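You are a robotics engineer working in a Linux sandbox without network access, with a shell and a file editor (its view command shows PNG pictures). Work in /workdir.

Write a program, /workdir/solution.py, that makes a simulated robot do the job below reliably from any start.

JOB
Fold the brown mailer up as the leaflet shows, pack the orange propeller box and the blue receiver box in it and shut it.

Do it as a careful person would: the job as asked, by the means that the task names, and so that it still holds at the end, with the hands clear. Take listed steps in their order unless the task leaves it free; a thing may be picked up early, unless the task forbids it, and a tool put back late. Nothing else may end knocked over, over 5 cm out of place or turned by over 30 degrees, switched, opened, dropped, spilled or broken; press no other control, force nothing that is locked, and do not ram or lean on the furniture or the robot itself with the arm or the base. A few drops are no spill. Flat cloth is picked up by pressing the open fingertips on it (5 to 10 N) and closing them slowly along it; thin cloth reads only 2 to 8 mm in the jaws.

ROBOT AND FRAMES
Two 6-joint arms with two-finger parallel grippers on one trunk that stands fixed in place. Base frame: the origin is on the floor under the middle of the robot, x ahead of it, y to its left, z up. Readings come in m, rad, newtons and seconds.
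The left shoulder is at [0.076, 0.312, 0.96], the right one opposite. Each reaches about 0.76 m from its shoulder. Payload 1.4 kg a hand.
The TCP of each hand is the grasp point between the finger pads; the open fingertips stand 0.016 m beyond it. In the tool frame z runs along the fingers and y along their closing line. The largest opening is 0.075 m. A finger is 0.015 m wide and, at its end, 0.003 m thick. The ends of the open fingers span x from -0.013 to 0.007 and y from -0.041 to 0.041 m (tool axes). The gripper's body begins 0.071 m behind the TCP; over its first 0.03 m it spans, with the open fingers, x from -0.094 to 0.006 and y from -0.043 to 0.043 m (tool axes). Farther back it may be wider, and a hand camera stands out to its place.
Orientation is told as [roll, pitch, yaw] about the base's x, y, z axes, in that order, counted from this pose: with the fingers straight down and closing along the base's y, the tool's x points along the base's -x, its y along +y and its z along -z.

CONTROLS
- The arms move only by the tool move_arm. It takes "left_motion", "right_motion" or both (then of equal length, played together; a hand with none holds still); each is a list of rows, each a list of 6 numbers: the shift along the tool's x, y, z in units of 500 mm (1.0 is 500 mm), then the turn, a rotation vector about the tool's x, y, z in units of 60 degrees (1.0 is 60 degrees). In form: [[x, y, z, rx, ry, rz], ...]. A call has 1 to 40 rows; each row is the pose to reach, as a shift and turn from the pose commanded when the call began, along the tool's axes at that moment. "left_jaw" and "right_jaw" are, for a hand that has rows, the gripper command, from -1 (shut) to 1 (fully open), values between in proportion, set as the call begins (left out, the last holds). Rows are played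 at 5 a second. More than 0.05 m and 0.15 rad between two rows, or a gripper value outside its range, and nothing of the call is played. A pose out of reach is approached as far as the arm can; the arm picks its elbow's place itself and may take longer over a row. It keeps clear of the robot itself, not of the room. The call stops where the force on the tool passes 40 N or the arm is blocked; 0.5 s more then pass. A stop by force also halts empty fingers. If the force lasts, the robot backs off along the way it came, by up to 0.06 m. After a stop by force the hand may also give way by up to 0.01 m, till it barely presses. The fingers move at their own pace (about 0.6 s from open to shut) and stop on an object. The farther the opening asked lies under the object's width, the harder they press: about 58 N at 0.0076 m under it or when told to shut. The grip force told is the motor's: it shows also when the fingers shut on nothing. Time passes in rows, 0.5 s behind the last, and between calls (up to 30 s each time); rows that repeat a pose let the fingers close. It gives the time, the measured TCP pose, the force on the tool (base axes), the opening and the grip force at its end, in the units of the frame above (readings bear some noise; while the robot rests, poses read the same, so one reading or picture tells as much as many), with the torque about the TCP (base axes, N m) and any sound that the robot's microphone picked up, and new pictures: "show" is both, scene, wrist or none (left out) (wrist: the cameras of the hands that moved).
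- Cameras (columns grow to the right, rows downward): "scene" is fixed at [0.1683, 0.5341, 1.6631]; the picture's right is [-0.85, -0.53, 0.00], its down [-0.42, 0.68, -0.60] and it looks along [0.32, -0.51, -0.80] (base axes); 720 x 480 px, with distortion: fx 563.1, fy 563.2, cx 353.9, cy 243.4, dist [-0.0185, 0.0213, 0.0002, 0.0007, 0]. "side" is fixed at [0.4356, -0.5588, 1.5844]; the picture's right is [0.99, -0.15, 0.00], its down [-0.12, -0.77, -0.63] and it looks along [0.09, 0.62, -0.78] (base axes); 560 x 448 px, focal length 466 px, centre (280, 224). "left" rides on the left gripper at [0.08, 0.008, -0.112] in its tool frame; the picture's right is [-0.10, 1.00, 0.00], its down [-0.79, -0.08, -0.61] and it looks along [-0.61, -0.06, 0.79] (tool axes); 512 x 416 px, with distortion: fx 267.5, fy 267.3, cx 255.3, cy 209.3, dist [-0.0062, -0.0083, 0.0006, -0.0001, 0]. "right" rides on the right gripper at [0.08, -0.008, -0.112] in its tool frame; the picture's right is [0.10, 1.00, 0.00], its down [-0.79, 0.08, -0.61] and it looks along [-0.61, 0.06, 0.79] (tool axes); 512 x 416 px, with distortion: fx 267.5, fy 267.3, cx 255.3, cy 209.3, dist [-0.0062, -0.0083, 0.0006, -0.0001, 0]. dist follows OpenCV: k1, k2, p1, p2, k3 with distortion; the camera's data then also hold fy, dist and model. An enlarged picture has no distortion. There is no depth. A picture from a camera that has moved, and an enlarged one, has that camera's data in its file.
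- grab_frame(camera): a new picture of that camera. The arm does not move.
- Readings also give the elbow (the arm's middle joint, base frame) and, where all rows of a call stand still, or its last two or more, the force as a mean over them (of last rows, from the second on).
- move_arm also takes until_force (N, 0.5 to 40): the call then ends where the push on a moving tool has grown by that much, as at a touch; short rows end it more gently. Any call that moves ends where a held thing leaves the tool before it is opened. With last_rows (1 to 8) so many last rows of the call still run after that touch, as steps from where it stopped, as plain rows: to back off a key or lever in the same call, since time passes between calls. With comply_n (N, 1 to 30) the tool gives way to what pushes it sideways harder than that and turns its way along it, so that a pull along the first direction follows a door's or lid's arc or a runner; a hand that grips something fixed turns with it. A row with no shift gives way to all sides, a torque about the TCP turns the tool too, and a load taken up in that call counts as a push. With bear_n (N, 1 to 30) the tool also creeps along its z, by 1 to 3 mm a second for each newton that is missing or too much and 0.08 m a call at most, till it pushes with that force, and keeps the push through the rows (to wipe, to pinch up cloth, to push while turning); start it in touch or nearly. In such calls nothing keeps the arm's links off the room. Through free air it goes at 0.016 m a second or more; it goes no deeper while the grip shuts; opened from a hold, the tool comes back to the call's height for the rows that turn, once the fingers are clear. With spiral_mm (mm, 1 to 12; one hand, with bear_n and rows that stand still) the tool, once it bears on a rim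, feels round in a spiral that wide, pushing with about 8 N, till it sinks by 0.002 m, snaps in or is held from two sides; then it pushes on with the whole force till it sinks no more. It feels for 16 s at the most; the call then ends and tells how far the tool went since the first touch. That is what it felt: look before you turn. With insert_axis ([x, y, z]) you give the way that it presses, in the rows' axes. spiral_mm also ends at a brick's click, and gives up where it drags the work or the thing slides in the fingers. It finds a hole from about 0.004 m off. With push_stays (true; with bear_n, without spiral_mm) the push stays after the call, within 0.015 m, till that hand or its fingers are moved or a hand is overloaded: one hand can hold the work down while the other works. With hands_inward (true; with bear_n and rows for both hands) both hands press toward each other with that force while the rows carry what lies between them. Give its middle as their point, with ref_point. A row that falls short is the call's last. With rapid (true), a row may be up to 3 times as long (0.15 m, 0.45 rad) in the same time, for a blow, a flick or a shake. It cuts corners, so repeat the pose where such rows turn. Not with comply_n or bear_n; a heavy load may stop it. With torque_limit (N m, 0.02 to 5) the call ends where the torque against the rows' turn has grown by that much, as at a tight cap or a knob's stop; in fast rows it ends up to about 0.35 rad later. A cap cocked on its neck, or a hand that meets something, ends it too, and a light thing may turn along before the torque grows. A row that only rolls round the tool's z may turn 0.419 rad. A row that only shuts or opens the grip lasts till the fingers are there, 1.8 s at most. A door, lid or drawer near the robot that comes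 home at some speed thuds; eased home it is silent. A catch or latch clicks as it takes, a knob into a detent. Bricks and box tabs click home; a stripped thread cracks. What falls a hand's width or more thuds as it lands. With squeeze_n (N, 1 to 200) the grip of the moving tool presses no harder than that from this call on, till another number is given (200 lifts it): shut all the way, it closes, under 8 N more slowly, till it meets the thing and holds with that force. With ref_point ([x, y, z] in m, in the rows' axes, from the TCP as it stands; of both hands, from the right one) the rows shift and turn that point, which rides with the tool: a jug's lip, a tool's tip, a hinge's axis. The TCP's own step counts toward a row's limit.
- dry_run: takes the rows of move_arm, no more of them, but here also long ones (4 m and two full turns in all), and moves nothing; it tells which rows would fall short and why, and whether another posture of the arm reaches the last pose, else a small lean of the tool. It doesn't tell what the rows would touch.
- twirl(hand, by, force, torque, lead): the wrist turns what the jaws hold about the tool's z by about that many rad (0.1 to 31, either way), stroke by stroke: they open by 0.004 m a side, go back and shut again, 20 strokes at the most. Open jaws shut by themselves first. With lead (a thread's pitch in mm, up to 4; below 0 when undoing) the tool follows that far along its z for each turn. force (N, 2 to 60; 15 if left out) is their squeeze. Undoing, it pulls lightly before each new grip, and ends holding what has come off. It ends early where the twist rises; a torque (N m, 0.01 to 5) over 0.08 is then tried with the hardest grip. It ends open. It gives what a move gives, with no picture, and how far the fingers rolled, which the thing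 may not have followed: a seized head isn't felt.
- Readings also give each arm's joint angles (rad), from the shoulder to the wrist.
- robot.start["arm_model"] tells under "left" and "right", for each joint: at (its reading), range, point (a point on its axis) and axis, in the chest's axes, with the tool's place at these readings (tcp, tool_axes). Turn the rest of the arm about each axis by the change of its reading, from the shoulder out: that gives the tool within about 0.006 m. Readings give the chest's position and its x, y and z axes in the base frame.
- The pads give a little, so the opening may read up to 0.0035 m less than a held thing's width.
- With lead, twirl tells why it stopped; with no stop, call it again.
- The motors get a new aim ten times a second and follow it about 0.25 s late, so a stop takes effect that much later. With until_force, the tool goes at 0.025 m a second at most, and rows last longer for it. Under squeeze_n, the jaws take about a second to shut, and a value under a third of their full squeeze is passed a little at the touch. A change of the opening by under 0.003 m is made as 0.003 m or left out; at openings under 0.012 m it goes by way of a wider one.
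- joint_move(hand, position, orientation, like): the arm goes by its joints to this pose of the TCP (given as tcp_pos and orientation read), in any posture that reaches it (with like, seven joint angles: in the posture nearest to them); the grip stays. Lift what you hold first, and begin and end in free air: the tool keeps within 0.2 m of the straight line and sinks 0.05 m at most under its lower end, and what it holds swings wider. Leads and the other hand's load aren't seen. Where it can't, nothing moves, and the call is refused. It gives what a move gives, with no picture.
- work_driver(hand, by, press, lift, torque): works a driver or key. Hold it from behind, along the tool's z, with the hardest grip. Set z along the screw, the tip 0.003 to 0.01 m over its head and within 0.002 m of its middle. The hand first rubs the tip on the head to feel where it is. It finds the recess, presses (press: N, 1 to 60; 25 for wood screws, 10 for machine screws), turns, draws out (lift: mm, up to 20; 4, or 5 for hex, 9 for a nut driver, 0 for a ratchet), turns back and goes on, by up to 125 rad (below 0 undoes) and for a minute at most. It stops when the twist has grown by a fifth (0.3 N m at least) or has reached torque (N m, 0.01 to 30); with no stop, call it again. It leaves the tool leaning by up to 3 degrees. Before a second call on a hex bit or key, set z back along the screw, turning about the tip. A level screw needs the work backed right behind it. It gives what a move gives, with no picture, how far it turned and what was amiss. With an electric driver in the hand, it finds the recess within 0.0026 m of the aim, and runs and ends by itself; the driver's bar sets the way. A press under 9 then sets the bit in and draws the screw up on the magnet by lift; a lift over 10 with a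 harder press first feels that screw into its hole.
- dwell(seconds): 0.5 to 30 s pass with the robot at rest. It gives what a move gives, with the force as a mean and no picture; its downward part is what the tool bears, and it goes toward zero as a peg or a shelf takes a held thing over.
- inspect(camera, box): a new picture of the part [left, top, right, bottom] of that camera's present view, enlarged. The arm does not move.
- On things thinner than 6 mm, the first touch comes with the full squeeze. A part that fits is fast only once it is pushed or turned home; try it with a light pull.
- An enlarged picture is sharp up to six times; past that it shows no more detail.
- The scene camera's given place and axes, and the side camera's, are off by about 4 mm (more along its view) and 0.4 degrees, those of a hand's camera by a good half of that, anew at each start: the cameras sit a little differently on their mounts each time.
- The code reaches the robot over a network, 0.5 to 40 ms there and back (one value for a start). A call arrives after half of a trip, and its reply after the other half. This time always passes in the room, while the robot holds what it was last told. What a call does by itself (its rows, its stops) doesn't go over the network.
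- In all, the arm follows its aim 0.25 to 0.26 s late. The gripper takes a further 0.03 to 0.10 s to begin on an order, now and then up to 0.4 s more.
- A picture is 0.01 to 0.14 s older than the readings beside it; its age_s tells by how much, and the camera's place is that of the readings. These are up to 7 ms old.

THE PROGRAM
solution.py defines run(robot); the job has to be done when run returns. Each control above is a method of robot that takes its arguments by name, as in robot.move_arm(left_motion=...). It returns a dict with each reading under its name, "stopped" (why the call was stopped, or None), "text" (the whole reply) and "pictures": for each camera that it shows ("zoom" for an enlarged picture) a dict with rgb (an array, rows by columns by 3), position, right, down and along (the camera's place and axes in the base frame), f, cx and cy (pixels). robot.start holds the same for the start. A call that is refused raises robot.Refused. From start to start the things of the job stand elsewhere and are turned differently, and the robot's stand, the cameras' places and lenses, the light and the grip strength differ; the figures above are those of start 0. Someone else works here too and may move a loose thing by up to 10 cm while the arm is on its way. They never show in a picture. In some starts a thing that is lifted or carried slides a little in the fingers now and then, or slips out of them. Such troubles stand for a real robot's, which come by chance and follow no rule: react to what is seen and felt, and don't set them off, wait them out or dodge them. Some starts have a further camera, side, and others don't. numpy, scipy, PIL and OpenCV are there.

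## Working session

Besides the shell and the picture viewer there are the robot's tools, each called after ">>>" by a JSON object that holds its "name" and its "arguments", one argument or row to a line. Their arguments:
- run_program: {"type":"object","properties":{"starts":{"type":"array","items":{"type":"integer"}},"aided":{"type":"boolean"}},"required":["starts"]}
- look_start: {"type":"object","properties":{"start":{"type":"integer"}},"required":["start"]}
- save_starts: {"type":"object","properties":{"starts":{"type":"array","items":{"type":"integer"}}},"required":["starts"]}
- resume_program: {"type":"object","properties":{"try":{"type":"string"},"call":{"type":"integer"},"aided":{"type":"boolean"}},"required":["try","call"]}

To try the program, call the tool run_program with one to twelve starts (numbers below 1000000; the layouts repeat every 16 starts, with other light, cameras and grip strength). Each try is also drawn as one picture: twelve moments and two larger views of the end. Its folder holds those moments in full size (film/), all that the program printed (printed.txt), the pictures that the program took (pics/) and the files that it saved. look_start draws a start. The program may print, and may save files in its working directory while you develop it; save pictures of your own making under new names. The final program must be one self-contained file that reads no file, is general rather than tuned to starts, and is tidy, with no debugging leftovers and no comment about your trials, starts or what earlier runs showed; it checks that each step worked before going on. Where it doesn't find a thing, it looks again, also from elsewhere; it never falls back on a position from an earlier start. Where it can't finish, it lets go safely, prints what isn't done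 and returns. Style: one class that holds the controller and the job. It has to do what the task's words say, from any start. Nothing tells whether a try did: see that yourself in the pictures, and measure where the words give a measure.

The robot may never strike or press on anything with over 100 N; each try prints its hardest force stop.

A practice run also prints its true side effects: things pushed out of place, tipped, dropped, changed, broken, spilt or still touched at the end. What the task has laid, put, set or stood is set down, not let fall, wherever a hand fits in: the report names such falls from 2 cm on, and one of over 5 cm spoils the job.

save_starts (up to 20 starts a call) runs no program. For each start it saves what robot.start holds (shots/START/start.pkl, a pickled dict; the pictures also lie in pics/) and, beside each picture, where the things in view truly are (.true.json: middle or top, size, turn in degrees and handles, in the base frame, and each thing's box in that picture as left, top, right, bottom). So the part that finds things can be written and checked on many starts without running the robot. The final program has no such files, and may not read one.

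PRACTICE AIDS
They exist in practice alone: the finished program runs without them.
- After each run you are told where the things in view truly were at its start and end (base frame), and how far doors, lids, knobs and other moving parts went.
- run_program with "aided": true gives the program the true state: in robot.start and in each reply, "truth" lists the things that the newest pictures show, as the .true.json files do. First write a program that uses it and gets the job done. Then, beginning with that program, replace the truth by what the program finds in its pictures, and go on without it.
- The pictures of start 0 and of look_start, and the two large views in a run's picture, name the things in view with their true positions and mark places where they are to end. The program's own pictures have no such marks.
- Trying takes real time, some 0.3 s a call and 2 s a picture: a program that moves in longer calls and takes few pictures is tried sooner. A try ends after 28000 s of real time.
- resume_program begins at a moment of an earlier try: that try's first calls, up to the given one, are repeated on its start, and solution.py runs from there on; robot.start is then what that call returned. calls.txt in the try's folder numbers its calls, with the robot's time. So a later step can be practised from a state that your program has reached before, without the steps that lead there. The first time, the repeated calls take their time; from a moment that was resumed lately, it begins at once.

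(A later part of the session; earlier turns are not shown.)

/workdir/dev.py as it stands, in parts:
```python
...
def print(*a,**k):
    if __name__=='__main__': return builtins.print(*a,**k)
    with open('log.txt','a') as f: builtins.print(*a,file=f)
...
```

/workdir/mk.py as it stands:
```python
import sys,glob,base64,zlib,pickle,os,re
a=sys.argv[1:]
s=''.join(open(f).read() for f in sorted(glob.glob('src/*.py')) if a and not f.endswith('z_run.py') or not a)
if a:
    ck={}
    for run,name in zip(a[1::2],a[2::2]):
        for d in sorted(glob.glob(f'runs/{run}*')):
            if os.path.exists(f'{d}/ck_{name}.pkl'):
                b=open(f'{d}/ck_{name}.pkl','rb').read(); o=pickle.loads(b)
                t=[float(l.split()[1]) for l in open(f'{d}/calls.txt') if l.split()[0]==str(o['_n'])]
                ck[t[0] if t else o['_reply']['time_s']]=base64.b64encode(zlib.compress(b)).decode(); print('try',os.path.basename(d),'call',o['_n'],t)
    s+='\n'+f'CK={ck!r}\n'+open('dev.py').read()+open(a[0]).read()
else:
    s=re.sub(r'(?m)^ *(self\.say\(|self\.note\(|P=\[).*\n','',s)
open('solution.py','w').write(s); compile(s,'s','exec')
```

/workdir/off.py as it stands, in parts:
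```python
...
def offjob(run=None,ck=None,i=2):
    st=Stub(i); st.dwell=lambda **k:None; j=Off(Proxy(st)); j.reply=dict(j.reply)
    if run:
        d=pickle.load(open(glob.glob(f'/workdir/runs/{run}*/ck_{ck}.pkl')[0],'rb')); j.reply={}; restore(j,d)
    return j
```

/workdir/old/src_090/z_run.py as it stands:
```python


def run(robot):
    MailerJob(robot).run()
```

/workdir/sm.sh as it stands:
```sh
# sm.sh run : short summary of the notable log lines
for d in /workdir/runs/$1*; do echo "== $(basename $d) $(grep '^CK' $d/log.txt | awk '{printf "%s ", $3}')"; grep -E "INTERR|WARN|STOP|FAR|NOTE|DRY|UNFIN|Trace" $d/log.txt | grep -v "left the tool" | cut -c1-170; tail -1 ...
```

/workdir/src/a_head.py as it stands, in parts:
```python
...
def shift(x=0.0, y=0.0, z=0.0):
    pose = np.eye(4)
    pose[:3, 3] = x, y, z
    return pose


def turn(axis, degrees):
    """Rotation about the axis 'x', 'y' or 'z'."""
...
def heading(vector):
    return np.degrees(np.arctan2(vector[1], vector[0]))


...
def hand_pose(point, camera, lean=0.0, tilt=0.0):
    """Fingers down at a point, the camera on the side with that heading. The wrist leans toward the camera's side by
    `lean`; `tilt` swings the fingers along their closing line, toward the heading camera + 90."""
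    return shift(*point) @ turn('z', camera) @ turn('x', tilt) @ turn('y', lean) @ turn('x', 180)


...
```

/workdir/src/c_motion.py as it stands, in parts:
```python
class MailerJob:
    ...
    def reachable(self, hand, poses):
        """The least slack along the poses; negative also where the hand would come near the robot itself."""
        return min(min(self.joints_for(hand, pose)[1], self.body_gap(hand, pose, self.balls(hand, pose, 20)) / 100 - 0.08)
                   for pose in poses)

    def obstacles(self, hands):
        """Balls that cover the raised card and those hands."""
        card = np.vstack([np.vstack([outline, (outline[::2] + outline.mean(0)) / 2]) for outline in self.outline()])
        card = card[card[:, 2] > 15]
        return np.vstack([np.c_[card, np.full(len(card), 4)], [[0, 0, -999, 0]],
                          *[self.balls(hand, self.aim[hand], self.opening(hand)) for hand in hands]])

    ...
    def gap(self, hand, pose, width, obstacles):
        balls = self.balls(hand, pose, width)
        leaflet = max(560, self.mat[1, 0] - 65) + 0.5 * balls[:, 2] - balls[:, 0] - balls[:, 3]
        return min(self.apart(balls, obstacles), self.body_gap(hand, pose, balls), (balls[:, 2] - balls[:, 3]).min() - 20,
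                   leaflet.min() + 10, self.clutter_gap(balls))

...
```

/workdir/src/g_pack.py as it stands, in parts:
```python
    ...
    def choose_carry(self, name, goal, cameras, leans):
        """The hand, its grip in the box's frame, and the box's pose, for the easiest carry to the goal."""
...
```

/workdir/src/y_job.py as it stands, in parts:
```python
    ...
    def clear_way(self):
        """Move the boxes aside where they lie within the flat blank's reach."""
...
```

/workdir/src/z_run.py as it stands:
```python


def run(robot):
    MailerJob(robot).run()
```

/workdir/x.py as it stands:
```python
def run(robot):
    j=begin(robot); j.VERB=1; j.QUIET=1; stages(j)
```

```bash
cd /workdir; python mk.py x.py; cp -r src old/src_091
```

```text
(no output)
```

>>> {"name": "run_program", "arguments": {
  "starts": [67,72,74,64,65,69,73,77],
  "aided": true
}}

```text
start 67: the program ran to its end; ended at 1376 s after 836 calls; force stops 1, the hardest at 40 N; side effects: none; picture: runs/091_start67/film.png
truly, at the start (base frame, m): brown mailer middle [0.299, 0.006, 0.741], turned -110.0 degrees; orange propeller box middle [0.519, 0.227, 0.748], turned 118.0 degrees; brown mailer inside top [0.302, 0.005, 0.742], turned -110.0 degrees; blue receiver box middle [0.32, -0.282, 0.748], turned 29.0 degrees; brown mailer right back ear middle [0.336, -0.12, 0.741], turned to 0.0 degrees (shut 90.0, open 0.0); brown mailer right outer wall middle [0.26, -0.102, 0.741], turned to -0.0 degrees (shut 90.0, open 0.0); brown mailer right wall top middle [0.25, -0.131, 0.741], turned to -0.0 degrees (shut 90.0, open 0.0); brown mailer right inner wall middle [0.24, -0.159, 0.741], turned to -0.0 degrees (shut 90.0, open 0.0); brown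 mailer back wall middle [0.374, -0.021, 0.741], turned to -0.0 degrees (shut 90.0, open 0.0); brown mailer right lid wing middle [0.415, -0.14, 0.741], turned to 0.0 degrees (shut 90.0, open 0.0); brown mailer right front ear middle [0.19, -0.067, 0.741], turned to -0.0 degrees (shut 90.0, open 0.0); brown mailer lid middle [0.447, -0.047, 0.741], turned to -0.0 degrees (shut 90.0, open 0.0); brown mailer front wall middle [0.224, 0.033, 0.741], turned to 0.0 degrees (shut 90.0, open 0.0); scrap tray middle [0.369, 0.495, 0.755], turned -90.0 degrees; brown mailer left back ear middle [0.408, 0.079, 0.741], turned to 0.0 degrees (shut 90.0, open 0.0); brown mailer tuck flap middle [0.518, -0.073, 0.741], turned to -0.0 degrees (shut 90.0, open 0.0)
truly, at the end (base frame, m): yellow flight battery middle [0.309, -0.415, 0.75], turned -78.0 degrees; orange propeller middle [0.389, -0.415, 0.768], turned -95.0 degrees; quadcopter motor middle [0.234, -0.42, 0.754], turned 30.0 degrees; blue propeller middle [0.444, -0.415, 0.768], turned -92.0 degrees; quadcopter motor middle [0.234, -0.485, 0.754], turned -50.0 degrees; scrap tray middle [0.369, 0.495, 0.755], turned -90.0 degrees; long peg board middle [0.444, -0.415, 0.755], turned -90.0 degrees; white aerial middle [0.499, -0.415, 0.79], turned -90.0 degrees; brown mailer right wall top middle [0.398, -0.111, 0.798], turned to 89.1 degrees (shut 90.0, open 0.0); brown mailer right front ear middle [0.369, -0.109, 0.768], turned to 89.4 degrees (shut 90.0, open 0.0); brown mailer right outer wall middle [0.398, -0.113, 0.77], turned to 89.5 degrees (shut 90.0, open 0.0); brown mailer right lid wing middle [0.398, -0.105, 0.775], turned to 89.0 degrees (shut 90.0, open 0.0); brown mailer right inner wall middle [0.398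, -0.108, 0.77], turned to 90.2 degrees (shut 90.0, open 0.0); brown mailer left wall top middle [0.404, 0.057, 0.798], turned to 89.7 degrees (shut 90.0, open 0.0); brown mailer left front ear middle [0.375, 0.058, 0.768], turned to 89.4 degrees (shut 90.0, open 0.0); brown mailer left outer wall middle [0.404, 0.059, 0.77], turned to 89.5 degrees (shut 90.0, open 0.0)
truly, parts that move: brown mailer right back ear turns from 90 (shut) to 0 (open) degrees: 0 at the start, -17.3 to 133.8 on the way, 89.4 at the end; brown mailer right outer wall turns from 90 (shut) to 0 (open) degrees: -0 at the start, -0.2 to 90.9 on the way, 89.5 at the end; brown mailer right wall top turns from 90 (shut) to 0 (open) degrees: -0 at the start, -2.1 to 103.6 on the way, 89.1 at the end; brown mailer right inner wall turns from 90 (shut) to 0 (open) degrees: -0 at the start, -0.5 to 106.9 on the way, 90.2 at the end; brown mailer back wall turns from 90 (shut) to 0 (open) degrees: -0 at the start, -0.2 to 148.4 on the way, 90.9 at the end; brown mailer right lid wing turns from 90 (shut) to 0 (open) degrees: 0 at the start, 0 to 147.5 on the way, 89 at the end; brown mailer right front ear turns from 90 (shut) to 0 (open) degrees: -0 at the start, -11.7 to 151.5 on the way, 89.4 at the end; brown mailer lid turns from 90 (shut) to 0 (open) degrees: -0 at the start, -59.6 to 91.5 on the way, 91.5 at the end
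OK

start 72: the program ran to its end; ended at 1355 s after 806 calls; force stops 0; side effects: none; picture: runs/091_start72/film.png
truly, at the start (base frame, m): brown mailer middle [0.391, -0.023, 0.741], turned -159.0 degrees; orange propeller box middle [0.323, 0.196, 0.748], turned 96.0 degrees; brown mailer inside top [0.393, -0.027, 0.742], turned -159.0 degrees; blue receiver box middle [0.336, -0.42, 0.748], turned 20.0 degrees; brown mailer right lid wing middle [0.356, -0.207, 0.741], turned to 0.0 degrees (shut 90.0, open 0.0); brown mailer right front ear middle [0.265, 0.012, 0.741], turned to -0.0 degrees (shut 90.0, open 0.0); brown mailer front wall middle [0.363, 0.051, 0.741], turned to 0.0 degrees (shut 90.0, open 0.0); brown mailer right back ear middle [0.321, -0.134, 0.741], turned to 0.0 degrees (shut 90.0, open 0.0); brown mailer right outer wall middle [0.284, -0.064, 0.741], turned to -0.0 degrees (shut 90.0, open 0.0); brown mailer right wall top middle [0.256, -0.075, 0.741], turned to -0.0 degrees (shut 90.0, open 0.0); brown mailer lid middle [0.448, -0.17, 0.741], turned to -0.0 degrees (shut 90.0, open 0.0); brown mailer right inner wall middle [0.228, -0.086, 0.741], turned to -0.0 degrees (shut 90.0, open 0.0); brown mailer tuck flap middle [0.475, -0.241, 0.741], turned to -0.0 degrees (shut 90.0, open 0.0); brown mailer back wall middle [0.42, -0.097, 0.741], turned to -0.0 degrees (shut 90.0, open 0.0); brown mailer left front ear middle [0.462, 0.087, 0.741], turned to -0.0 degrees (shut 90.0, open 0.0); brown mailer left outer wall middle [0.498, 0.018, 0.741], turned to -0.0 degrees (shut 90.0, open 0.0)
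truly, at the end (base frame, m): brown mailer middle [0.416, -0.064, 0.741], turned -93.0 degrees; orange propeller box middle [0.446, -0.069, 0.75], turned 87.0 degrees; brown mailer inside top [0.42, -0.064, 0.742], turned -93.0 degrees; blue receiver box middle [0.404, -0.063, 0.75], turned 87.0 degrees; scrap tray middle [0.419, 0.345, 0.755], turned -90.0 degrees; brown mailer right wall top middle [0.411, -0.147, 0.798], turned to 90.3 degrees (shut 90.0, open 0.0); brown mailer right outer wall middle [0.411, -0.15, 0.77], turned to 89.5 degrees (shut 90.0, open 0.0); brown mailer right lid wing middle [0.411, -0.141, 0.775], turned to 89.0 degrees (shut 90.0, open 0.0); brown mailer right inner wall middle [0.411, -0.144, 0.77], turned to 89.0 degrees (shut 90.0, open 0.0); arm middle [0.356, 0.555, 0.763], turned -140.0 degrees; gold thumb nut middle [0.409, 0.546, 0.768], turned -90.0 degrees; quadcopter motor middle [0.284, -0.57, 0.754], turned 30.0 degrees; yellow flight battery middle [0.359, -0.565, 0.75], turned -78.0 degrees; orange propeller middle [0.439, -0.565, 0.768], turned -95.0 degrees; brown mailer lid middle [0.416, -0.064, 0.796], turned to 91.3 degrees (shut 90.0, open 0.0); brown mailer front wall middle [0.364, -0.061, 0.769], turned to 89.4 degrees (shut 90.0, open 0.0)
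truly, parts that move: brown mailer right lid wing turns from 90 (shut) to 0 (open) degrees: 0 at the start, 0 to 148 on the way, 89 at the end; brown mailer right front ear turns from 90 (shut) to 0 (open) degrees: -0 at the start, -17.1 to 152.7 on the way, 89.4 at the end; brown mailer front wall turns from 90 (shut) to 0 (open) degrees: 0 at the start, 0 to 145.5 on the way, 89.4 at the end; brown mailer right back ear turns from 90 (shut) to 0 (open) degrees: 0 at the start, -23.4 to 137.5 on the way, 89.4 at the end; brown mailer right outer wall turns from 90 (shut) to 0 (open) degrees: -0 at the start, -0.2 to 91.9 on the way, 89.5 at the end; brown mailer right wall top turns from 90 (shut) to 0 (open) degrees: -0 at the start, -0 to 103.8 on the way, 90.3 at the end; brown mailer lid turns from 90 (shut) to 0 (open) degrees: -0 at the start, -61 to 91.4 on the way, 91.3 at the end; brown mailer right inner wall turns from 90 (shut) to 0 (open) degrees: -0 at the start, -0.7 to 107.8 on the way, 89 at the end
OK

start 74: the program ran to its end; ended at 272 s after 136 calls; force stops 0; side effects: none; picture: runs/091_start74/film.png
truly, at the start (base frame, m): brown mailer middle [0.472, -0.019, 0.741], turned -93.0 degrees; orange propeller box middle [0.538, 0.252, 0.748], turned 76.0 degrees; brown mailer inside top [0.476, -0.019, 0.742], turned -93.0 degrees; blue receiver box middle [0.565, -0.236, 0.748], turned -60.0 degrees; quadcopter motor middle [0.384, -0.485, 0.754], turned -50.0 degrees; quadcopter motor middle [0.384, -0.42, 0.754], turned 30.0 degrees; scrap tray middle [0.519, 0.495, 0.755], turned -90.0 degrees; arm middle [0.456, 0.705, 0.763], turned -140.0 degrees; yellow flight battery middle [0.459, -0.415, 0.75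], turned -78.0 degrees; gold thumb nut middle [0.509, 0.696, 0.768], turned -90.0 degrees; orange propeller middle [0.539, -0.415, 0.768], turned -95.0 degrees; top deck middle [0.509, 0.75, 0.766], turned -90.0 degrees; carbon bottom plate middle [0.509, 0.75, 0.754], turned -90.0 degrees; arm middle [0.562, 0.705, 0.763], turned -40.0 degrees; arm middle [0.456, 0.795, 0.763], turned 140.0 degrees; quadcopter frame middle [0.519, -0.656, 0.76], turned -90.0 degrees
truly, at the end (base frame, m): brown mailer middle [0.459, -0.008, 0.741], turned -102.0 degrees; orange propeller box middle [0.525, 0.323, 0.748], turned 0.0 degrees; brown mailer inside top [0.463, -0.008, 0.742], turned -102.0 degrees; blue receiver box middle [0.503, -0.217, 0.748], turned -57.0 degrees; quadcopter motor middle [0.384, -0.42, 0.754], turned 30.0 degrees; quadcopter motor middle [0.384, -0.485, 0.754], turned -50.0 degrees; yellow flight battery middle [0.459, -0.415, 0.75], turned -78.0 degrees; brown mailer right inner wall middle [0.423, -0.179, 0.741], turned to -0.0 degrees (shut 90.0, open 0.0); brown mailer right wall top middle [0.429, -0.15, 0.741], turned to 0.0 degrees (shut 90.0, open 0.0); orange propeller middle [0.539, -0.415, 0.768], turned -95.0 degrees; brown mailer right front ear middle [0.361, -0.095, 0.741], turned to 0.0 degrees (shut 90.0, open 0.0); brown mailer left front ear middle [0.404, 0.112, 0.741], turned to 0.0 degrees (shut 90.0, open 0.0); brown mailer right outer wall middle [0.436, -0.12, 0.741], turned to -0.0 degrees (shut 90.0, open 0.0); brown mailer left inner wall middle [0.495, 0.164, 0.741], turned to -0.0 degrees (shut 90.0, open 0.0); scrap tray middle [0.519, 0.495, 0.755], turned -90.0 degrees; brown mailer left wall top middle [0.489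, 0.135, 0.741], turned to -0.0 degrees (shut 90.0, open 0.0)
truly, parts that move: brown mailer right inner wall turns from 90 (shut) to 0 (open) degrees: -0 at the start, -0 to -0 on the way, -0 at the end; brown mailer right front ear turns from 90 (shut) to 0 (open) degrees: -0 at the start, -0 to -0 on the way, 0 at the end; brown mailer right wall top turns from 90 (shut) to 0 (open) degrees: -0 at the start, -0 to -0 on the way, 0 at the end; brown mailer left inner wall turns from 90 (shut) to 0 (open) degrees: -0 at the start, -0 to -0 on the way, -0 at the end; brown mailer right outer wall turns from 90 (shut) to 0 (open) degrees: -0 at the start, -0 to -0 on the way, -0 at the end; brown mailer left front ear turns from 90 (shut) to 0 (open) degrees: -0 at the start, -0 to -0 on the way, 0 at the end; brown mailer left wall top turns from 90 (shut) to 0 (open) degrees: -0 at the start, -0 to -0 on the way, -0 at the end; brown mailer left outer wall turns from 90 (shut) to 0 (open) degrees: -0 at the start, -0 to -0 on the way, -0 at the end
UNFINISHED clear_way the blue box is in the way

start 64: the program ran to its end; ended at 1356 s after 826 calls; force stops 0; side effects: none; picture: runs/091_start64/film.png
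truly, at the start (base frame, m): brown mailer middle [0.483, 0.06, 0.741], turned -116.0 degrees; orange propeller box middle [0.571, 0.349, 0.748], turned -163.0 degrees; brown mailer inside top [0.487, 0.058, 0.742], turned -116.0 degrees; blue receiver box middle [0.527, -0.27, 0.748], turned 140.0 degrees; brown mailer right inner wall middle [0.406, -0.098, 0.741], turned to -0.0 degrees (shut 90.0, open 0.0); brown mailer right wall top middle [0.419, -0.071, 0.741], turned to -0.0 degrees (shut 90.0, open 0.0); brown mailer right front ear middle [0.367, -0.001, 0.741], turned to -0.0 degrees (shut 90.0, open 0.0); brown mailer right outer wall middle [0.433, -0.043, 0.741], turned to -0.0 degrees (shut 90.0, open 0.0); brown mailer right back ear middle [0.507, -0.069, 0.741], turned to 0.0 degrees (shut 90.0, open 0.0); arm middle [0.506, 0.705, 0.763], turned -140.0 degrees; brown mailer front wall middle [0.412, 0.095, 0.741], turned to 0.0 degrees (shut 90.0, open 0.0); scrap tray middle [0.569, 0.495, 0.755], turned -90.0 degrees; brown mailer right lid wing middle [0.583, -0.099, 0.741], turned to 0.0 degrees (shut 90.0, open 0.0); gold thumb nut middle [0.559, 0.696, 0.768], turned -90.0 degrees; brown mailer back wall middle [0.555, 0.025, 0.741], turned to -0.0 degrees (shut 90.0, open 0.0); arm middle [0.506, 0.795, 0.763], turned 140.0 degrees
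truly, at the end (base frame, m): brown mailer middle [0.408, -0.018, 0.741], turned -93.0 degrees; orange propeller box middle [0.436, -0.019, 0.75], turned 87.0 degrees; blue receiver box middle [0.394, -0.019, 0.75], turned 87.0 degrees; quadcopter motor middle [0.434, -0.42, 0.754], turned 30.0 degrees; quadcopter motor middle [0.434, -0.485, 0.754], turned -50.0 degrees; brown mailer right wall top middle [0.404, -0.101, 0.798], turned to 88.5 degrees (shut 90.0, open 0.0); yellow flight battery middle [0.509, -0.415, 0.75], turned -78.0 degrees; brown mailer right outer wall middle [0.403, -0.104, 0.77], turned to 89.5 degrees (shut 90.0, open 0.0); brown mailer right inner wall middle [0.404, -0.098, 0.77], turned to 90.8 degrees (shut 90.0, open 0.0); brown mailer right lid wing middle [0.404, -0.095, 0.775], turned to 89.0 degrees (shut 90.0, open 0.0); brown mailer left wall top middle [0.412, 0.066, 0.798], turned to 88.1 degrees (shut 90.0, open 0.0); brown mailer left front ear middle [0.383, 0.067, 0.768], turned to 89.4 degrees (shut 90.0, open 0.0); brown mailer left outer wall middle [0.412, 0.068, 0.77], turned to 89.5 degrees (shut 90.0, open 0.0); brown mailer left inner wall middle [0.412, 0.063, 0.77], turned to 91.2 degrees (shut 90.0, open 0.0); brown mailer left lid wing middle [0.412, 0.06, 0.775], turned to 89.3 degrees (shut 90.0, open 0.0); orange propeller middle [0.589, -0.415, 0.768], turned -95.0 degrees
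truly, parts that move: brown mailer right inner wall turns from 90 (shut) to 0 (open) degrees: -0 at the start, -0.6 to 106.9 on the way, 90.8 at the end; brown mailer right wall top turns from 90 (shut) to 0 (open) degrees: -0 at the start, -0.1 to 103.5 on the way, 88.5 at the end; brown mailer right front ear turns from 90 (shut) to 0 (open) degrees: -0 at the start, -8.3 to 152.7 on the way, 89.4 at the end; brown mailer right outer wall turns from 90 (shut) to 0 (open) degrees: -0 at the start, -0.2 to 90.9 on the way, 89.5 at the end; brown mailer right back ear turns from 90 (shut) to 0 (open) degrees: 0 at the start, -15 to 135 on the way, 89.4 at the end; brown mailer front wall turns from 90 (shut) to 0 (open) degrees: 0 at the start, 0 to 142 on the way, 89.4 at the end; brown mailer right lid wing turns from 90 (shut) to 0 (open) degrees: 0 at the start, 0 to 148.5 on the way, 89 at the end; brown mailer back wall turns from 90 (shut) to 0 (open) degrees: -0 at the start, -0.5 to 147.9 on the way, 90.9 at the end
OK

start 65: the program ran to its end; ended at 1279 s after 777 calls; force stops 0; side effects: none; picture: runs/091_start65/film.png
truly, at the start (base frame, m): brown mailer middle [0.324, -0.042, 0.741], turned -89.0 degrees; orange propeller box middle [0.477, 0.256, 0.748], turned -166.0 degrees; brown mailer inside top [0.328, -0.042, 0.742], turned -89.0 degrees; blue receiver box middle [0.359, -0.35, 0.748], turned -15.0 degrees; brown mailer right outer wall middle [0.327, -0.157, 0.741], turned to -0.0 degrees (shut 90.0, open 0.0); brown mailer right front ear middle [0.249, -0.149, 0.741], turned to -0.0 degrees (shut 90.0, open 0.0); brown mailer right wall top middle [0.327, -0.187, 0.741], turned to -0.0 degrees (shut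 90.0, open 0.0); scrap tray middle [0.419, 0.445, 0.755], turned -90.0 degrees; brown mailer right inner wall middle [0.328, -0.217, 0.741], turned to -0.0 degrees (shut 90.0, open 0.0); brown mailer right back ear middle [0.404, -0.146, 0.741], turned to 0.0 degrees (shut 90.0, open 0.0); brown mailer front wall middle [0.245, -0.044, 0.741], turned to 0.0 degrees (shut 90.0, open 0.0); arm middle [0.356, 0.655, 0.763], turned -140.0 degrees; brown mailer back wall middle [0.404, -0.04, 0.741], turned to -0.0 degrees (shut 90.0, open 0.0); gold thumb nut middle [0.409, 0.646, 0.768], turned -90.0 degrees; brown mailer right lid wing middle [0.485, -0.137, 0.741], turned to 0.0 degrees (shut 90.0, open 0.0); brown mailer left front ear middle [0.244, 0.062, 0.741], turned to -0.0 degrees (shut 90.0, open 0.0)
truly, at the end (base frame, m): brown mailer middle [0.406, -0.029, 0.741], turned -92.0 degrees; orange propeller box middle [0.436, -0.032, 0.75], turned 88.0 degrees; brown mailer inside top [0.41, -0.029, 0.742], turned -92.0 degrees; blue receiver box middle [0.394, -0.025, 0.75], turned 88.0 degrees; quadcopter motor middle [0.284, -0.47, 0.754], turned 30.0 degrees; yellow flight battery middle [0.359, -0.465, 0.75], turned -78.0 degrees; scrap tray middle [0.419, 0.445, 0.755], turned -90.0 degrees; orange propeller middle [0.439, -0.465, 0.768], turned -95.0 degrees; quadcopter motor middle [0.284, -0.535, 0.754], turned -50.0 degrees; brown mailer right wall top middle [0.403, -0.113, 0.798], turned to 92.1 degrees (shut 90.0, open 0.0); brown mailer right outer wall middle [0.403, -0.115, 0.77], turned to 89.5 degrees (shut 90.0, open 0.0); blue propeller middle [0.494, -0.465, 0.768], turned -92.0 degrees; brown mailer right inner wall middle [0.403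, -0.11, 0.77], turned to 87.1 degrees (shut 90.0, open 0.0); long peg board middle [0.494, -0.465, 0.755], turned -90.0 degrees; white aerial middle [0.549, -0.465, 0.79], turned -90.0 degrees; brown mailer left wall top middle [0.409, 0.055, 0.798], turned to 91.3 degrees (shut 90.0, open 0.0)
truly, parts that move: brown mailer right outer wall turns from 90 (shut) to 0 (open) degrees: -0 at the start, -0.2 to 92.5 on the way, 89.5 at the end; brown mailer right front ear turns from 90 (shut) to 0 (open) degrees: -0 at the start, -22.9 to 147 on the way, 89.4 at the end; brown mailer right wall top turns from 90 (shut) to 0 (open) degrees: -0 at the start, -1.2 to 103.7 on the way, 92.1 at the end; brown mailer right inner wall turns from 90 (shut) to 0 (open) degrees: -0 at the start, -0.2 to 109.3 on the way, 87.1 at the end; brown mailer right back ear turns from 90 (shut) to 0 (open) degrees: 0 at the start, -19.8 to 146.5 on the way, 89.4 at the end; brown mailer front wall turns from 90 (shut) to 0 (open) degrees: 0 at the start, 0 to 147.4 on the way, 89.4 at the end; brown mailer back wall turns from 90 (shut) to 0 (open) degrees: -0 at the start, -0.1 to 149.2 on the way, 90.9 at the end; brown mailer right lid wing turns from 90 (shut) to 0 (open) degrees: 0 at the start, 0 to 157.3 on the way, 93.5 at the end
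OK

start 69: the program ran to its end; ended at 1413 s after 860 calls; force stops 0; side effects: none; picture: runs/091_start69/film.png
truly, at the start (base frame, m): brown mailer middle [0.447, 0.033, 0.741], turned 57.0 degrees; orange propeller box middle [0.423, 0.302, 0.748], turned -111.0 degrees; brown mailer inside top [0.443, 0.035, 0.742], turned 57.0 degrees; blue receiver box middle [0.594, -0.22, 0.748], turned -137.0 degrees; yellow flight battery middle [0.359, -0.465, 0.75], turned -78.0 degrees; orange propeller middle [0.439, -0.465, 0.768], turned -95.0 degrees; quadcopter motor middle [0.284, -0.535, 0.754], turned -50.0 degrees; quadcopter motor middle [0.284, -0.47, 0.754], turned 30.0 degrees; blue propeller middle [0.494, -0.465, 0.768], turned -92.0 degrees; white aerial middle [0.549, -0.465, 0.79], turned -90.0 degrees; long peg board middle [0.494, -0.465, 0.755], turned -90.0 degrees; brown mailer lid middle [0.314, 0.118, 0.741], turned to -0.0 degrees (shut 90.0, open 0.0); brown mailer tuck flap middle [0.251, 0.159, 0.741], turned to -0.0 degrees (shut 90.0, open 0.0); brown mailer back wall middle [0.38, 0.076, 0.741], turned to -0.0 degrees (shut 90.0, open 0.0); brown mailer left lid wing middle [0.26, 0.036, 0.741], turned to 0.0 degrees (shut 90.0, open 0.0); brown mailer right lid wing middle [0.366, 0.202, 0.741], turned to 0.0 degrees (shut 90.0, open 0.0)
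truly, at the end (base frame, m): brown mailer middle [0.412, -0.027, 0.741], turned -93.0 degrees; orange propeller box middle [0.441, -0.026, 0.75], turned -93.0 degrees; brown mailer inside top [0.416, -0.027, 0.742], turned -93.0 degrees; blue receiver box middle [0.398, -0.024, 0.75], turned -91.0 degrees; quadcopter motor middle [0.284, -0.47, 0.754], turned 30.0 degrees; yellow flight battery middle [0.359, -0.465, 0.75], turned -78.0 degrees; scrap tray middle [0.419, 0.445, 0.755], turned -90.0 degrees; orange propeller middle [0.439, -0.465, 0.768], turned -95.0 degrees; quadcopter motor middle [0.284, -0.535, 0.754], turned -50.0 degrees; brown mailer right wall top middle [0.408, -0.11, 0.798], turned to 88.7 degrees (shut 90.0, open 0.0); blue propeller middle [0.494, -0.465, 0.768], turned -92.0 degrees; brown mailer right outer wall middle [0.408, -0.112, 0.77], turned to 89.5 degrees (shut 90.0, open 0.0); brown mailer right inner wall middle [0.408, -0.107, 0.77], turned to 90.5 degrees (shut 90.0, open 0.0); brown mailer right lid wing middle [0.408, -0.104, 0.775], turned to 90.6 degrees (shut 90.0, open 0.0); long peg board middle [0.494, -0.465, 0.755], turned -90.0 degrees; white aerial middle [0.549, -0.465, 0.79], turned -90.0 degrees
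truly, parts that move: brown mailer lid turns from 90 (shut) to 0 (open) degrees: -0 at the start, -60 to 91.5 on the way, 91.5 at the end; brown mailer tuck flap turns from 90 (shut) to 0 (open) degrees: -0 at the start, -0 to 117.9 on the way, 88 at the end; brown mailer back wall turns from 90 (shut) to 0 (open) degrees: -0 at the start, -0.2 to 149.8 on the way, 90.9 at the end; brown mailer left lid wing turns from 90 (shut) to 0 (open) degrees: 0 at the start, 0 to 152.1 on the way, 90.3 at the end; brown mailer right lid wing turns from 90 (shut) to 0 (open) degrees: 0 at the start, 0 to 152.7 on the way, 90.6 at the end; brown mailer right back ear turns from 90 (shut) to 0 (open) degrees: 0 at the start, -21.4 to 146.3 on the way, 89.5 at the end; brown mailer left inner wall turns from 90 (shut) to 0 (open) degrees: -0 at the start, -0 to 108.4 on the way, 92.2 at the end; brown mailer right outer wall turns from 90 (shut) to 0 (open) degrees: -0 at the start, -0.3 to 92.1 on the way, 89.5 at the end
OK

start 73: the program ran to its end; ended at 1417 s after 848 calls; force stops 0; side effects: none; picture: runs/091_start73/film.png
truly, at the start (base frame, m): brown mailer middle [0.463, -0.127, 0.741], turned -128.0 degrees; orange propeller box middle [0.339, 0.097, 0.748], turned -4.0 degrees; brown mailer inside top [0.466, -0.129, 0.742], turned -128.0 degrees; blue receiver box middle [0.401, -0.369, 0.748], turned 176.0 degrees; brown mailer right inner wall middle [0.356, -0.266, 0.741], turned to -0.0 degrees (shut 90.0, open 0.0); brown mailer right wall top middle [0.374, -0.242, 0.741], turned to -0.0 degrees (shut 90.0, open 0.0); brown mailer front wall middle [0.401, -0.078, 0.741], turned to 0.0 degrees (shut 90.0, open 0.0);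 brown mailer right outer wall middle [0.393, -0.217, 0.741], turned to -0.0 degrees (shut 90.0, open 0.0); brown mailer right front ear middle [0.337, -0.163, 0.741], turned to -0.0 degrees (shut 90.0, open 0.0); brown mailer left front ear middle [0.466, 0.004, 0.741], turned to -0.0 degrees (shut 90.0, open 0.0); brown mailer right back ear middle [0.46, -0.258, 0.741], turned to 0.0 degrees (shut 90.0, open 0.0); brown mailer left outer wall middle [0.533, -0.036, 0.741], turned to -0.0 degrees (shut 90.0, open 0.0); brown mailer right lid wing middle [0.529, -0.302, 0.741], turned to 0.0 degrees (shut 90.0, open 0.0); brown mailer back wall middle [0.526, -0.176, 0.741], turned to -0.0 degrees (shut 90.0, open 0.0); brown mailer left wall top middle [0.552, -0.012, 0.741], turned to -0.0 degrees (shut 90.0, open 0.0); brown mailer left inner wall middle [0.571, 0.012, 0.741], turned to -0.0 degrees (shut 90.0, open 0.0)
truly, at the end (base frame, m): brown mailer middle [0.425, -0.079, 0.741], turned -92.0 degrees; blue receiver box middle [0.41, -0.079, 0.75], turned -91.0 degrees; brown mailer right wall top middle [0.422, -0.163, 0.798], turned to 88.8 degrees (shut 90.0, open 0.0); scrap tray middle [0.469, 0.345, 0.755], turned -90.0 degrees; brown mailer right front ear middle [0.393, -0.162, 0.768], turned to 89.4 degrees (shut 90.0, open 0.0); brown mailer right outer wall middle [0.422, -0.165, 0.77], turned to 89.5 degrees (shut 90.0, open 0.0); brown mailer right lid wing middle [0.423, -0.156, 0.775], turned to 89.8 degrees (shut 90.0, open 0.0); brown mailer right inner wall middle [0.422, -0.16, 0.77], turned to 90.5 degrees (shut 90.0, open 0.0); arm middle [0.406, 0.555, 0.763], turned -140.0 degrees; quadcopter motor middle [0.334, -0.57, 0.754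], turned 30.0 degrees; brown mailer front wall middle [0.374, -0.077, 0.769], turned to 89.4 degrees (shut 90.0, open 0.0); brown mailer tuck flap middle [0.376, -0.077, 0.768], turned to 88.0 degrees (shut 90.0, open 0.0); brown mailer lid middle [0.425, -0.079, 0.796], turned to 91.5 degrees (shut 90.0, open 0.0); gold thumb nut middle [0.459, 0.546, 0.768], turned -90.0 degrees; yellow flight battery middle [0.409, -0.565, 0.75], turned -78.0 degrees; orange propeller middle [0.489, -0.565, 0.768], turned -95.0 degrees
truly, parts that move: brown mailer right inner wall turns from 90 (shut) to 0 (open) degrees: -0 at the start, -1 to 107.6 on the way, 90.5 at the end; brown mailer right wall top turns from 90 (shut) to 0 (open) degrees: -0 at the start, -0 to 103.2 on the way, 88.8 at the end; brown mailer front wall turns from 90 (shut) to 0 (open) degrees: 0 at the start, -0.2 to 141.6 on the way, 89.4 at the end; brown mailer right outer wall turns from 90 (shut) to 0 (open) degrees: -0 at the start, -0.3 to 91.4 on the way, 89.5 at the end; brown mailer right front ear turns from 90 (shut) to 0 (open) degrees: -0 at the start, -7.6 to 150 on the way, 89.4 at the end; brown mailer left front ear turns from 90 (shut) to 0 (open) degrees: -0 at the start, -7.6 to 145.7 on the way, 89.4 at the end; brown mailer right back ear turns from 90 (shut) to 0 (open) degrees: 0 at the start, -21.7 to 141 on the way, 89.4 at the end; brown mailer left outer wall turns from 90 (shut) to 0 (open) degrees: -0 at the start, -0.5 to 91.2 on the way, 89.5 at the end
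OK

start 77: the program ran to its end; ended at 1344 s after 804 calls; force stops 0; side effects: none; picture: runs/091_start77/film.png
truly, at the start (base frame, m): brown mailer middle [0.464, -0.135, 0.741], turned -177.0 degrees; orange propeller box middle [0.356, 0.14, 0.748], turned -14.0 degrees; brown mailer inside top [0.464, -0.139, 0.742], turned -177.0 degrees; blue receiver box middle [0.31, -0.366, 0.748], turned 97.0 degrees; brown mailer right lid wing middle [0.373, -0.298, 0.741], turned to 0.0 degrees (shut 90.0, open 0.0); brown mailer right back ear middle [0.362, -0.217, 0.741], turned to 0.0 degrees (shut 90.0, open 0.0); brown mailer right front ear middle [0.355, -0.062, 0.741], turned to -0.0 degrees (shut 90.0, open 0.0); brown mailer lid middle [0.471, -0.292, 0.741], turned to -0.0 degrees (shut 90.0, open 0.0); brown mailer back wall middle [0.468, -0.214, 0.741], turned to -0.0 degrees (shut 90.0, open 0.0); brown mailer right outer wall middle [0.349, -0.14, 0.741], turned to -0.0 degrees (shut 90.0, open 0.0); brown mailer right wall top middle [0.319, -0.142, 0.741], turned to -0.0 degrees (shut 90.0, open 0.0); brown mailer right inner wall middle [0.289, -0.143, 0.741], turned to -0.0 degrees (shut 90.0, open 0.0); brown mailer tuck flap middle [0.475, -0.368, 0.741], turned to -0.0 degrees (shut 90.0, open 0.0); brown mailer front wall middle [0.46, -0.056, 0.741], turned to 0.0 degrees (shut 90.0, open 0.0); brown mailer left lid wing middle [0.57, -0.289, 0.741], turned to 0.0 degrees (shut 90.0, open 0.0); brown mailer left back ear middle [0.573, -0.207, 0.741], turned to 0.0 degrees (shut 90.0, open 0.0)
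truly, at the end (base frame, m): brown mailer middle [0.411, -0.069, 0.741], turned -92.0 degrees; orange propeller box middle [0.44, -0.073, 0.75], turned -91.0 degrees; brown mailer inside top [0.415, -0.069, 0.742], turned -92.0 degrees; blue receiver box middle [0.398, -0.068, 0.75], turned 89.0 degrees; scrap tray middle [0.419, 0.345, 0.755], turned -90.0 degrees; brown mailer right wall top middle [0.408, -0.153, 0.798], turned to 88.4 degrees (shut 90.0, open 0.0); brown mailer right front ear middle [0.379, -0.152, 0.768], turned to 89.4 degrees (shut 90.0, open 0.0); brown mailer right outer wall middle [0.408, -0.155, 0.77], turned to 89.5 degrees (shut 90.0, open 0.0); brown mailer right inner wall middle [0.408, -0.15, 0.77], turned to 90.9 degrees (shut 90.0, open 0.0); brown mailer right lid wing middle [0.408, -0.146, 0.775], turned to 91.5 degrees (shut 90.0, open 0.0); gold thumb nut middle [0.409, 0.546, 0.768], turned -90.0 degrees; quadcopter motor middle [0.284, -0.57, 0.754], turned 30.0 degrees; yellow flight battery middle [0.359, -0.565, 0.75], turned -78.0 degrees; brown mailer front wall middle [0.36, -0.067, 0.769], turned to 89.3 degrees (shut 90.0, open 0.0); brown mailer lid middle [0.411, -0.069, 0.796], turned to 91.2 degrees (shut 90.0, open 0.0); brown mailer tuck flap middle [0.362, -0.067, 0.768], turned to 88.3 degrees (shut 90.0, open 0.0)
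truly, parts that move: brown mailer right lid wing turns from 90 (shut) to 0 (open) degrees: 0 at the start, 0 to 154.3 on the way, 91.5 at the end; brown mailer right back ear turns from 90 (shut) to 0 (open) degrees: 0 at the start, -23 to 143.5 on the way, 89.4 at the end; brown mailer right front ear turns from 90 (shut) to 0 (open) degrees: -0 at the start, -16.5 to 148.7 on the way, 89.4 at the end; brown mailer lid turns from 90 (shut) to 0 (open) degrees: -0 at the start, -60.8 to 91.3 on the way, 91.2 at the end; brown mailer back wall turns from 90 (shut) to 0 (open) degrees: -0 at the start, -0.6 to 150.3 on the way, 91.1 at the end; brown mailer right outer wall turns from 90 (shut) to 0 (open) degrees: -0 at the start, -0.3 to 91.8 on the way, 89.5 at the end; brown mailer right wall top turns from 90 (shut) to 0 (open) degrees: -0 at the start, -0 to 103.2 on the way, 88.4 at the end; brown mailer right inner wall turns from 90 (shut) to 0 (open) degrees: -0 at the start, -0.3 to 109.7 on the way, 90.9 at the end
OK
```

```bash
cd /workdir; sh sm.sh 091; cat runs/091_start74/log.txt | cut -c1-140; grep -h "wing off" runs/091*/log.txt | awk -F'|' '{printf "%s ",$2}'; echo; grep -hE "^[0-9]+ (spread|pushed|down blue)" runs/091*/log.txt | cut -c1-100; for d in runs/091*; do echo -n "$(basename $d | sed 's/_start/ /') "; sed -n '/CK fold_tuck/,$p' $d/log.txt | grep -E "^[0-9]+ (bow|wedged|swung|73|88|flush|laid|off|along)" | awk '{if($2=="along") printf "a%s ",$3; else {split($0,a,"|"); gsub(/ /,"",a[2]); printf "%s:%s ",substr($2,1,2),a[2]}}'; echo; done
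```

```text
== 091_start64 53 73 198 268 406 455 544 628 705 736 825 
FAR 222 left [ 0.3 18.  10.6] [-1.  4.  6.]
{'blue': ('2,-13,2', 180), 'orange': ('0,29,2', 180)}
== 091_start65 54 74 147 241 375 420 517 582 659 690 776 
 Rwing: 94 {'blue': ('-4,-12,2', 180), 'orange': ('2,30,2', 180)}
== 091_start67 54 93 186 261 441 484 582 643 717 746 835 
FAR 327 right [ -2.8 -23.4  13.6] [ 1. -4.  9.]
STOP 369 stopped in row 1 (right hand): the force on the tool passed its limit at 40 N (the readings are from after the stop); the commanded pose is now the me
369 INTERRUPTED a hand has met something ['fold_ears:1486', 'hold_floor:1056', 'hold:938', 'press:580', 'rise:477']
{'blue': ('5,-20,2', 180), 'orange': ('-2,30,2', 180)}
== 091_start69 52 72 167 259 409 491 585 665 741 772 859 
{'blue': ('-2,-14,2', 2), 'orange': ('-2,30,2', 0)}
== 091_start72 53 73 171 267 399 442 542 607 685 716 805 
{'blue': ('-1,-12,2', 180), 'orange': ('3,30,2', 180)}
== 091_start73 54 82 176 273 415 475 578 654 728 757 847 
 Ltop: 85  Linner: 94 {'blue': ('2,-15,2', 1), 'orange': ('3,30,2', 0)}
== 091_start74 52 
UNFINISHED the blue box is in the way
: == 091_start77 53 110 208 274 405 449 549 614 692 723 803 
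{'blue': ('-1,-13,2', -179), 'orange': ('3,29,2', 1)}
sights 25 worst ['le58', 'ri60', 'ri61']
CK prepare 52 t 106.0
57 box blue 51.72 0.49 [-1.8  1.2] 2
62 box orange 45.73 0.40 [-2.2  1.7] 1
65 box orange 66.83 0.30 [-4.6  0.4] 0
68 at orange l -274,51,7 e 0,1,1 F -1,-1,0 w 75 box -1,-4,-1 tilt 0
70 gripped orange l -275,50,6 e -1,-1,0 F 0,0,0 w 37 box -1,-3,-3 tilt 0
72 over orange l -344,32,29 e 1,-2,-1 F 0,1,0 w 37 box -5,-2,-1 tilt 1
74 down orange l -346,33,6 e -1,-1,1 F 0,0,2 w 37 box -5,-2,-2 tilt 1
81 box orange 21.61 0.25 [-2.8  2.3] 0
86 box blue 48.76 0.47 [-1.9  0.9] 2
96 box blue 50.29 0.45 [-2.6  1.1] 1
106 box blue 48.21 0.44 [-2.9  0.7] 1
116 box blue 49.83 0.41 [-2.2  0.5] 1
126 box blue 49.90 0.40 [-2.5  0.4] 1
136 box blue 48.94 0.42 [-2.5  0.4] 1
UNFINISHED the blue box is in the way
{}
 88,-13,46   89,-12,43   94,-12,43   91,-11,43   88,-13,45   92,-12,44   91,-11,42   90,-10,42   88,-12,43   92,-13,45   90,-11,42   88,-11,42   92,-11,42   90,-13,45  
572 spread orange l 0,-13,10 e 0,0,2 F 0,0,2 w 36 | 89 | -7,2,0,0 box 6,41,-2 tilt 0
574 pushed orange l 1,-8,9 e 1,-1,1 F -2,-1,1 w 36 | 89 | -7,4,-1,0 box 6,40,-4 tilt 0
599 down blue r 0,-20,81 e 0,0,1 F 1,-1,0 w 0 box 36,-154,64 tilt 0
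622 down blue r 1,-3,8 e 1,-1,0 F 2,-2,0 w 64 box -2,5,-3 tilt 0
545 spread orange l 0,-14,9 e 0,-1,1 F -1,-1,0 w 36 | 89 | 1,-2,0,0 box -3,42,0 tilt 0
547 pushed orange l 0,-8,9 e 0,-1,1 F -1,-1,1 w 36 | 89 | 0,1,-1,0 box -3,40,0 tilt 0
575 down blue r 0,-2,7 e 0,0,0 F 0,-2,0 w 64 box 1,1,-5 tilt 1
609 spread orange l 1,-12,9 e 1,1,1 F 0,0,0 w 36 | 89 | 2,1,0,0 box 0,42,-2 tilt 0
611 pushed orange l 0,-7,9 e 0,0,1 F -1,-2,0 w 36 | 89 | 2,1,0,0 box 0,39,-1 tilt 0
637 down blue r 5,-13,9 e 5,-11,2 F 2,-7,14 w 64 box 6,1,-4 tilt 3
613 spread orange l 2,-13,10 e 2,0,2 F -1,-1,0 w 36 | 89 | 3,0,-2,0 box -1,40,0 tilt 0
615 pushed orange l 1,-8,10 e 1,-1,2 F -2,-1,0 w 36 | 89 | 3,0,-2,0 box -1,38,0 tilt 0
658 down blue r 0,-5,11 e 0,-3,3 F 3,-5,7 w 64 box 1,1,0 tilt 1
570 spread orange l -1,-13,8 e -1,0,0 F -1,0,0 w 36 | 89 | -8,5,3,0 box 3,49,-4 tilt 0
572 pushed orange l 0,-6,8 e 0,1,0 F -1,-3,1 w 36 | 89 | -8,10,1,0 box 4,47,-4 tilt 0
600 down blue r -1,-4,8 e -1,-2,0 F 2,-2,0 w 64 box -7,4,-3 tilt 1
619 spread orange l 0,-13,7 e 0,0,-1 F 0,0,0 w 36 | 89 | -1,2,0,0 box -2,45,-2 tilt 0
621 pushed orange l -1,-8,8 e -1,-1,0 F 0,-2,1 w 36 | 89 | -2,6,-1,0 box -3,44,-1 tilt 0
648 down blue r 1,-2,7 e 1,0,0 F 0,-2,0 w 64 box -6,1,-2 tilt 0
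98 down blue r 166,262,6 e 0,0,1 F 1,-1,6 w 64 box 4,-2,-3 tilt 0
577 spread orange l 1,-13,8 e 1,0,0 F -2,0,0 w 36 | 89 | -5,-2,2,0 box 3,44,-3 tilt 0
579 pushed orange l 1,-8,8 e 1,-1,0 F -1,-1,1 w 36 | 89 | -5,3,1,0 box 1,42,-3 tilt 0
607 down blue r 1,-3,9 e 1,-1,1 F 0,-2,0 w 64 box -1,4,-4 tilt 1
091 64 bo:29,93 a37 we:34,115 sw:48,112 sw:68,117 73:70,105 88:82,97 fl:91,88 la:91,88 of:92,88 
091 65 bo:34,91 a32 we:36,122 sw:48,122 sw:71,121 73:72,109 88:84,95 fl:91,88 la:91,88 of:91,88 
091 67 bo:34,91 a33 we:35,124 sw:46,126 sw:70,126 73:72,116 88:85,95 fl:91,88 la:91,88 of:92,88 
091 69 bo:32,94 a36 we:33,116 sw:48,118 sw:69,115 73:69,105 88:84,95 fl:91,88 la:91,88 of:92,88 
091 72 bo:31,92 a39 we:32,110 sw:48,114 sw:68,111 73:68,104 88:82,97 fl:91,88 la:91,88 of:91,88 
091 73 bo:29,94 a38 we:31,113 sw:49,116 sw:70,114 73:69,106 88:82,97 fl:91,88 la:91,88 of:92,88 
091 74 
091 77 bo:32,93 a32 we:35,123 sw:46,127 sw:69,127 73:70,116 88:83,96 fl:91,88 la:91,88 of:91,88 
```

```bash
cd /workdir; cat > t7.py <<'E'
exec(open('rp.py').read())
j=offjob('091_start74','prepare'); print(j.mat,j.crosswise[:2,3],heading(j.crosswise[:,0]),j.bench[:2,3])
j.box={'orange':shift(523,325),'blue':shift(500,-217)@turn('z',-57)}
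def fetch(name,goal,cams,leans,nudge=0):
    print('goal',goal[:3,3],j.choose_carry(name,goal,cams,leans))
    ob=j.obstacles([])
    for hand in ('right',):
      for cam in cams:
        for lean in leans:
          for k,start in enumerate((j.box[name],j.box[name]@turn('z',180))):
            grip=hand_pose([0,0,6],cam,lean)
            sl=[j.reachable(hand,[p]) for p in (start@grip,shift(z=45)@start@grip,goal@grip,shift(z=70)@goal@grip)]
            if min(sl[:2])>0 or min(sl[2:])>0: print(hand,cam,lean,k,np.round(sl,2).tolist(),round(j.gap(hand,shift(z=25)@start@grip,75,ob)))
    raise SystemExit
j.fetch=fetch; j.locate=lambda n:None
j.clear_way()
E
python t7.py; for r in 086_start26 089_start58; do sed -n 1,14p runs/$r/log.txt | cut -c1-110; done
```

```text
[[ 326. -276.]
 [ 738.  396.]] [415. -21.] 0.0 [405.  55.]
goal [386. 336.   0.] None
right 0 15 0 [0.07, 0.06, -3.58, -3.75] 10
right 0 15 1 [0.82, 0.68, -3.58, -3.75] 10
right 0 5 0 [0.15, 0.15, -3.14, -3.32] 10
right 0 5 1 [0.7, 0.57, -3.14, -3.32] 10
right 0 28 1 [0.81, 0.8, -4.22, -4.38] 10
right 0 38 1 [0.76, 0.76, -4.78, -4.91] 10
right 90 15 1 [1.01, 0.88, -3.81, -3.99] 10
right 90 5 1 [0.71, 0.58, -2.96, -3.14] 10
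right 90 28 1 [1.17, 1.21, -4.98, -5.13] 10
right 90 38 1 [0.97, 1.0, -5.88, -6.0] 10
right 180 15 0 [0.82, 0.68, -3.19, -3.37] 10
right 180 15 1 [0.07, 0.06, -3.19, -3.37] 10
right 180 5 0 [0.7, 0.57, -3.63, -3.8] 10
right 180 5 1 [0.15, 0.15, -3.63, -3.8] 10
right 180 28 0 [0.81, 0.8, -2.69, -2.85] 10
right 180 38 0 [0.76, 0.76, -2.35, -2.49] 10
right 270 15 0 [1.01, 0.88, -2.96, -3.13] 10
right 270 5 0 [0.71, 0.58, -3.81, -3.98] 10
right 270 28 0 [1.17, 1.21, -1.94, -2.09] 10
right 270 38 0 [0.97, 1.0, -1.25, -1.36] 10
sights 25 worst ['le61', 'le62', 'le63']
CK prepare 52 t 102.6
57 box blue 0.56 0.48 [-0.6  1.4] 1
62 box orange 0.66 0.53 [-4.5  3.2] 1
65 box orange 0.70 0.28 [-3.1  1.4] 1
70 gripped orange l -276,51,5 e -1,0,1 F 1,0,1 w 37 box 1,-2,-3 tilt 0
72 over orange l -353,18,26 e 0,-1,-2 F 0,2,-1 w 37 box -1,-3,-2 tilt 1
74 down orange l -354,18,5 e -1,0,2 F 0,-1,4 w 37 box -2,-3,-4 tilt 1
81 box orange 0.54 0.46 [-3.8  2.9] 0
86 box blue 0.57 0.46 [-0.6  1.5] 1
89 box blue 0.64 0.40 [-0.9  0.4] 1
93 gripped blue r 211,105,5 e 0,0,1 F 1,0,2 w 64 box -2,0,-3 tilt 0
95 over blue r 265,-87,28 e 0,-1,0 F -1,1,0 w 64 box -2,0,-3 tilt 0
97 down blue r 266,-86,5 e 0,-1,2 F 1,0,4 w 64 box -2,0,-4 tilt 0
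sights 24 worst ['ri60', 'ri60', 'ri61']
CK prepare 51 t 106.1
56 box blue 46.72 0.41 [-3.2 -4.1] 1
61 box orange 44.76 0.51 [-4.7 -2.6] 0
64 box orange 66.31 0.31 [-4.6 -2.7] 0
67 above orange l -276,50,38 e 0,0,2 F 0,2,1 w 75 box 5,-4,30 tilt 0
69 at orange l -275,49,5 e 0,0,1 F 0,0,0 w 75 box -5,-4,-2 tilt 0
71 gripped orange l -275,50,4 e 0,1,0 F 0,-1,0 w 36 box -5,-2,-5 tilt 0
73 over orange l -345,17,26 e 0,-1,-2 F 0,2,-1 w 36 box -3,2,-4 tilt 0
75 down orange l -345,18,3 e 0,-1,0 F 0,-2,1 w 36 box -4,2,-5 tilt 0
82 box orange 30.41 0.34 [-2.  -4.3] -2
87 box blue 47.85 0.38 [-3.1 -4.2] 1
90 box blue 68.15 0.40 [-1.2 -6.3] 0
92 above blue r 206,99,49 e -1,0,2 F -1,1,0 w 75 box 4,7,41 tilt 0
```

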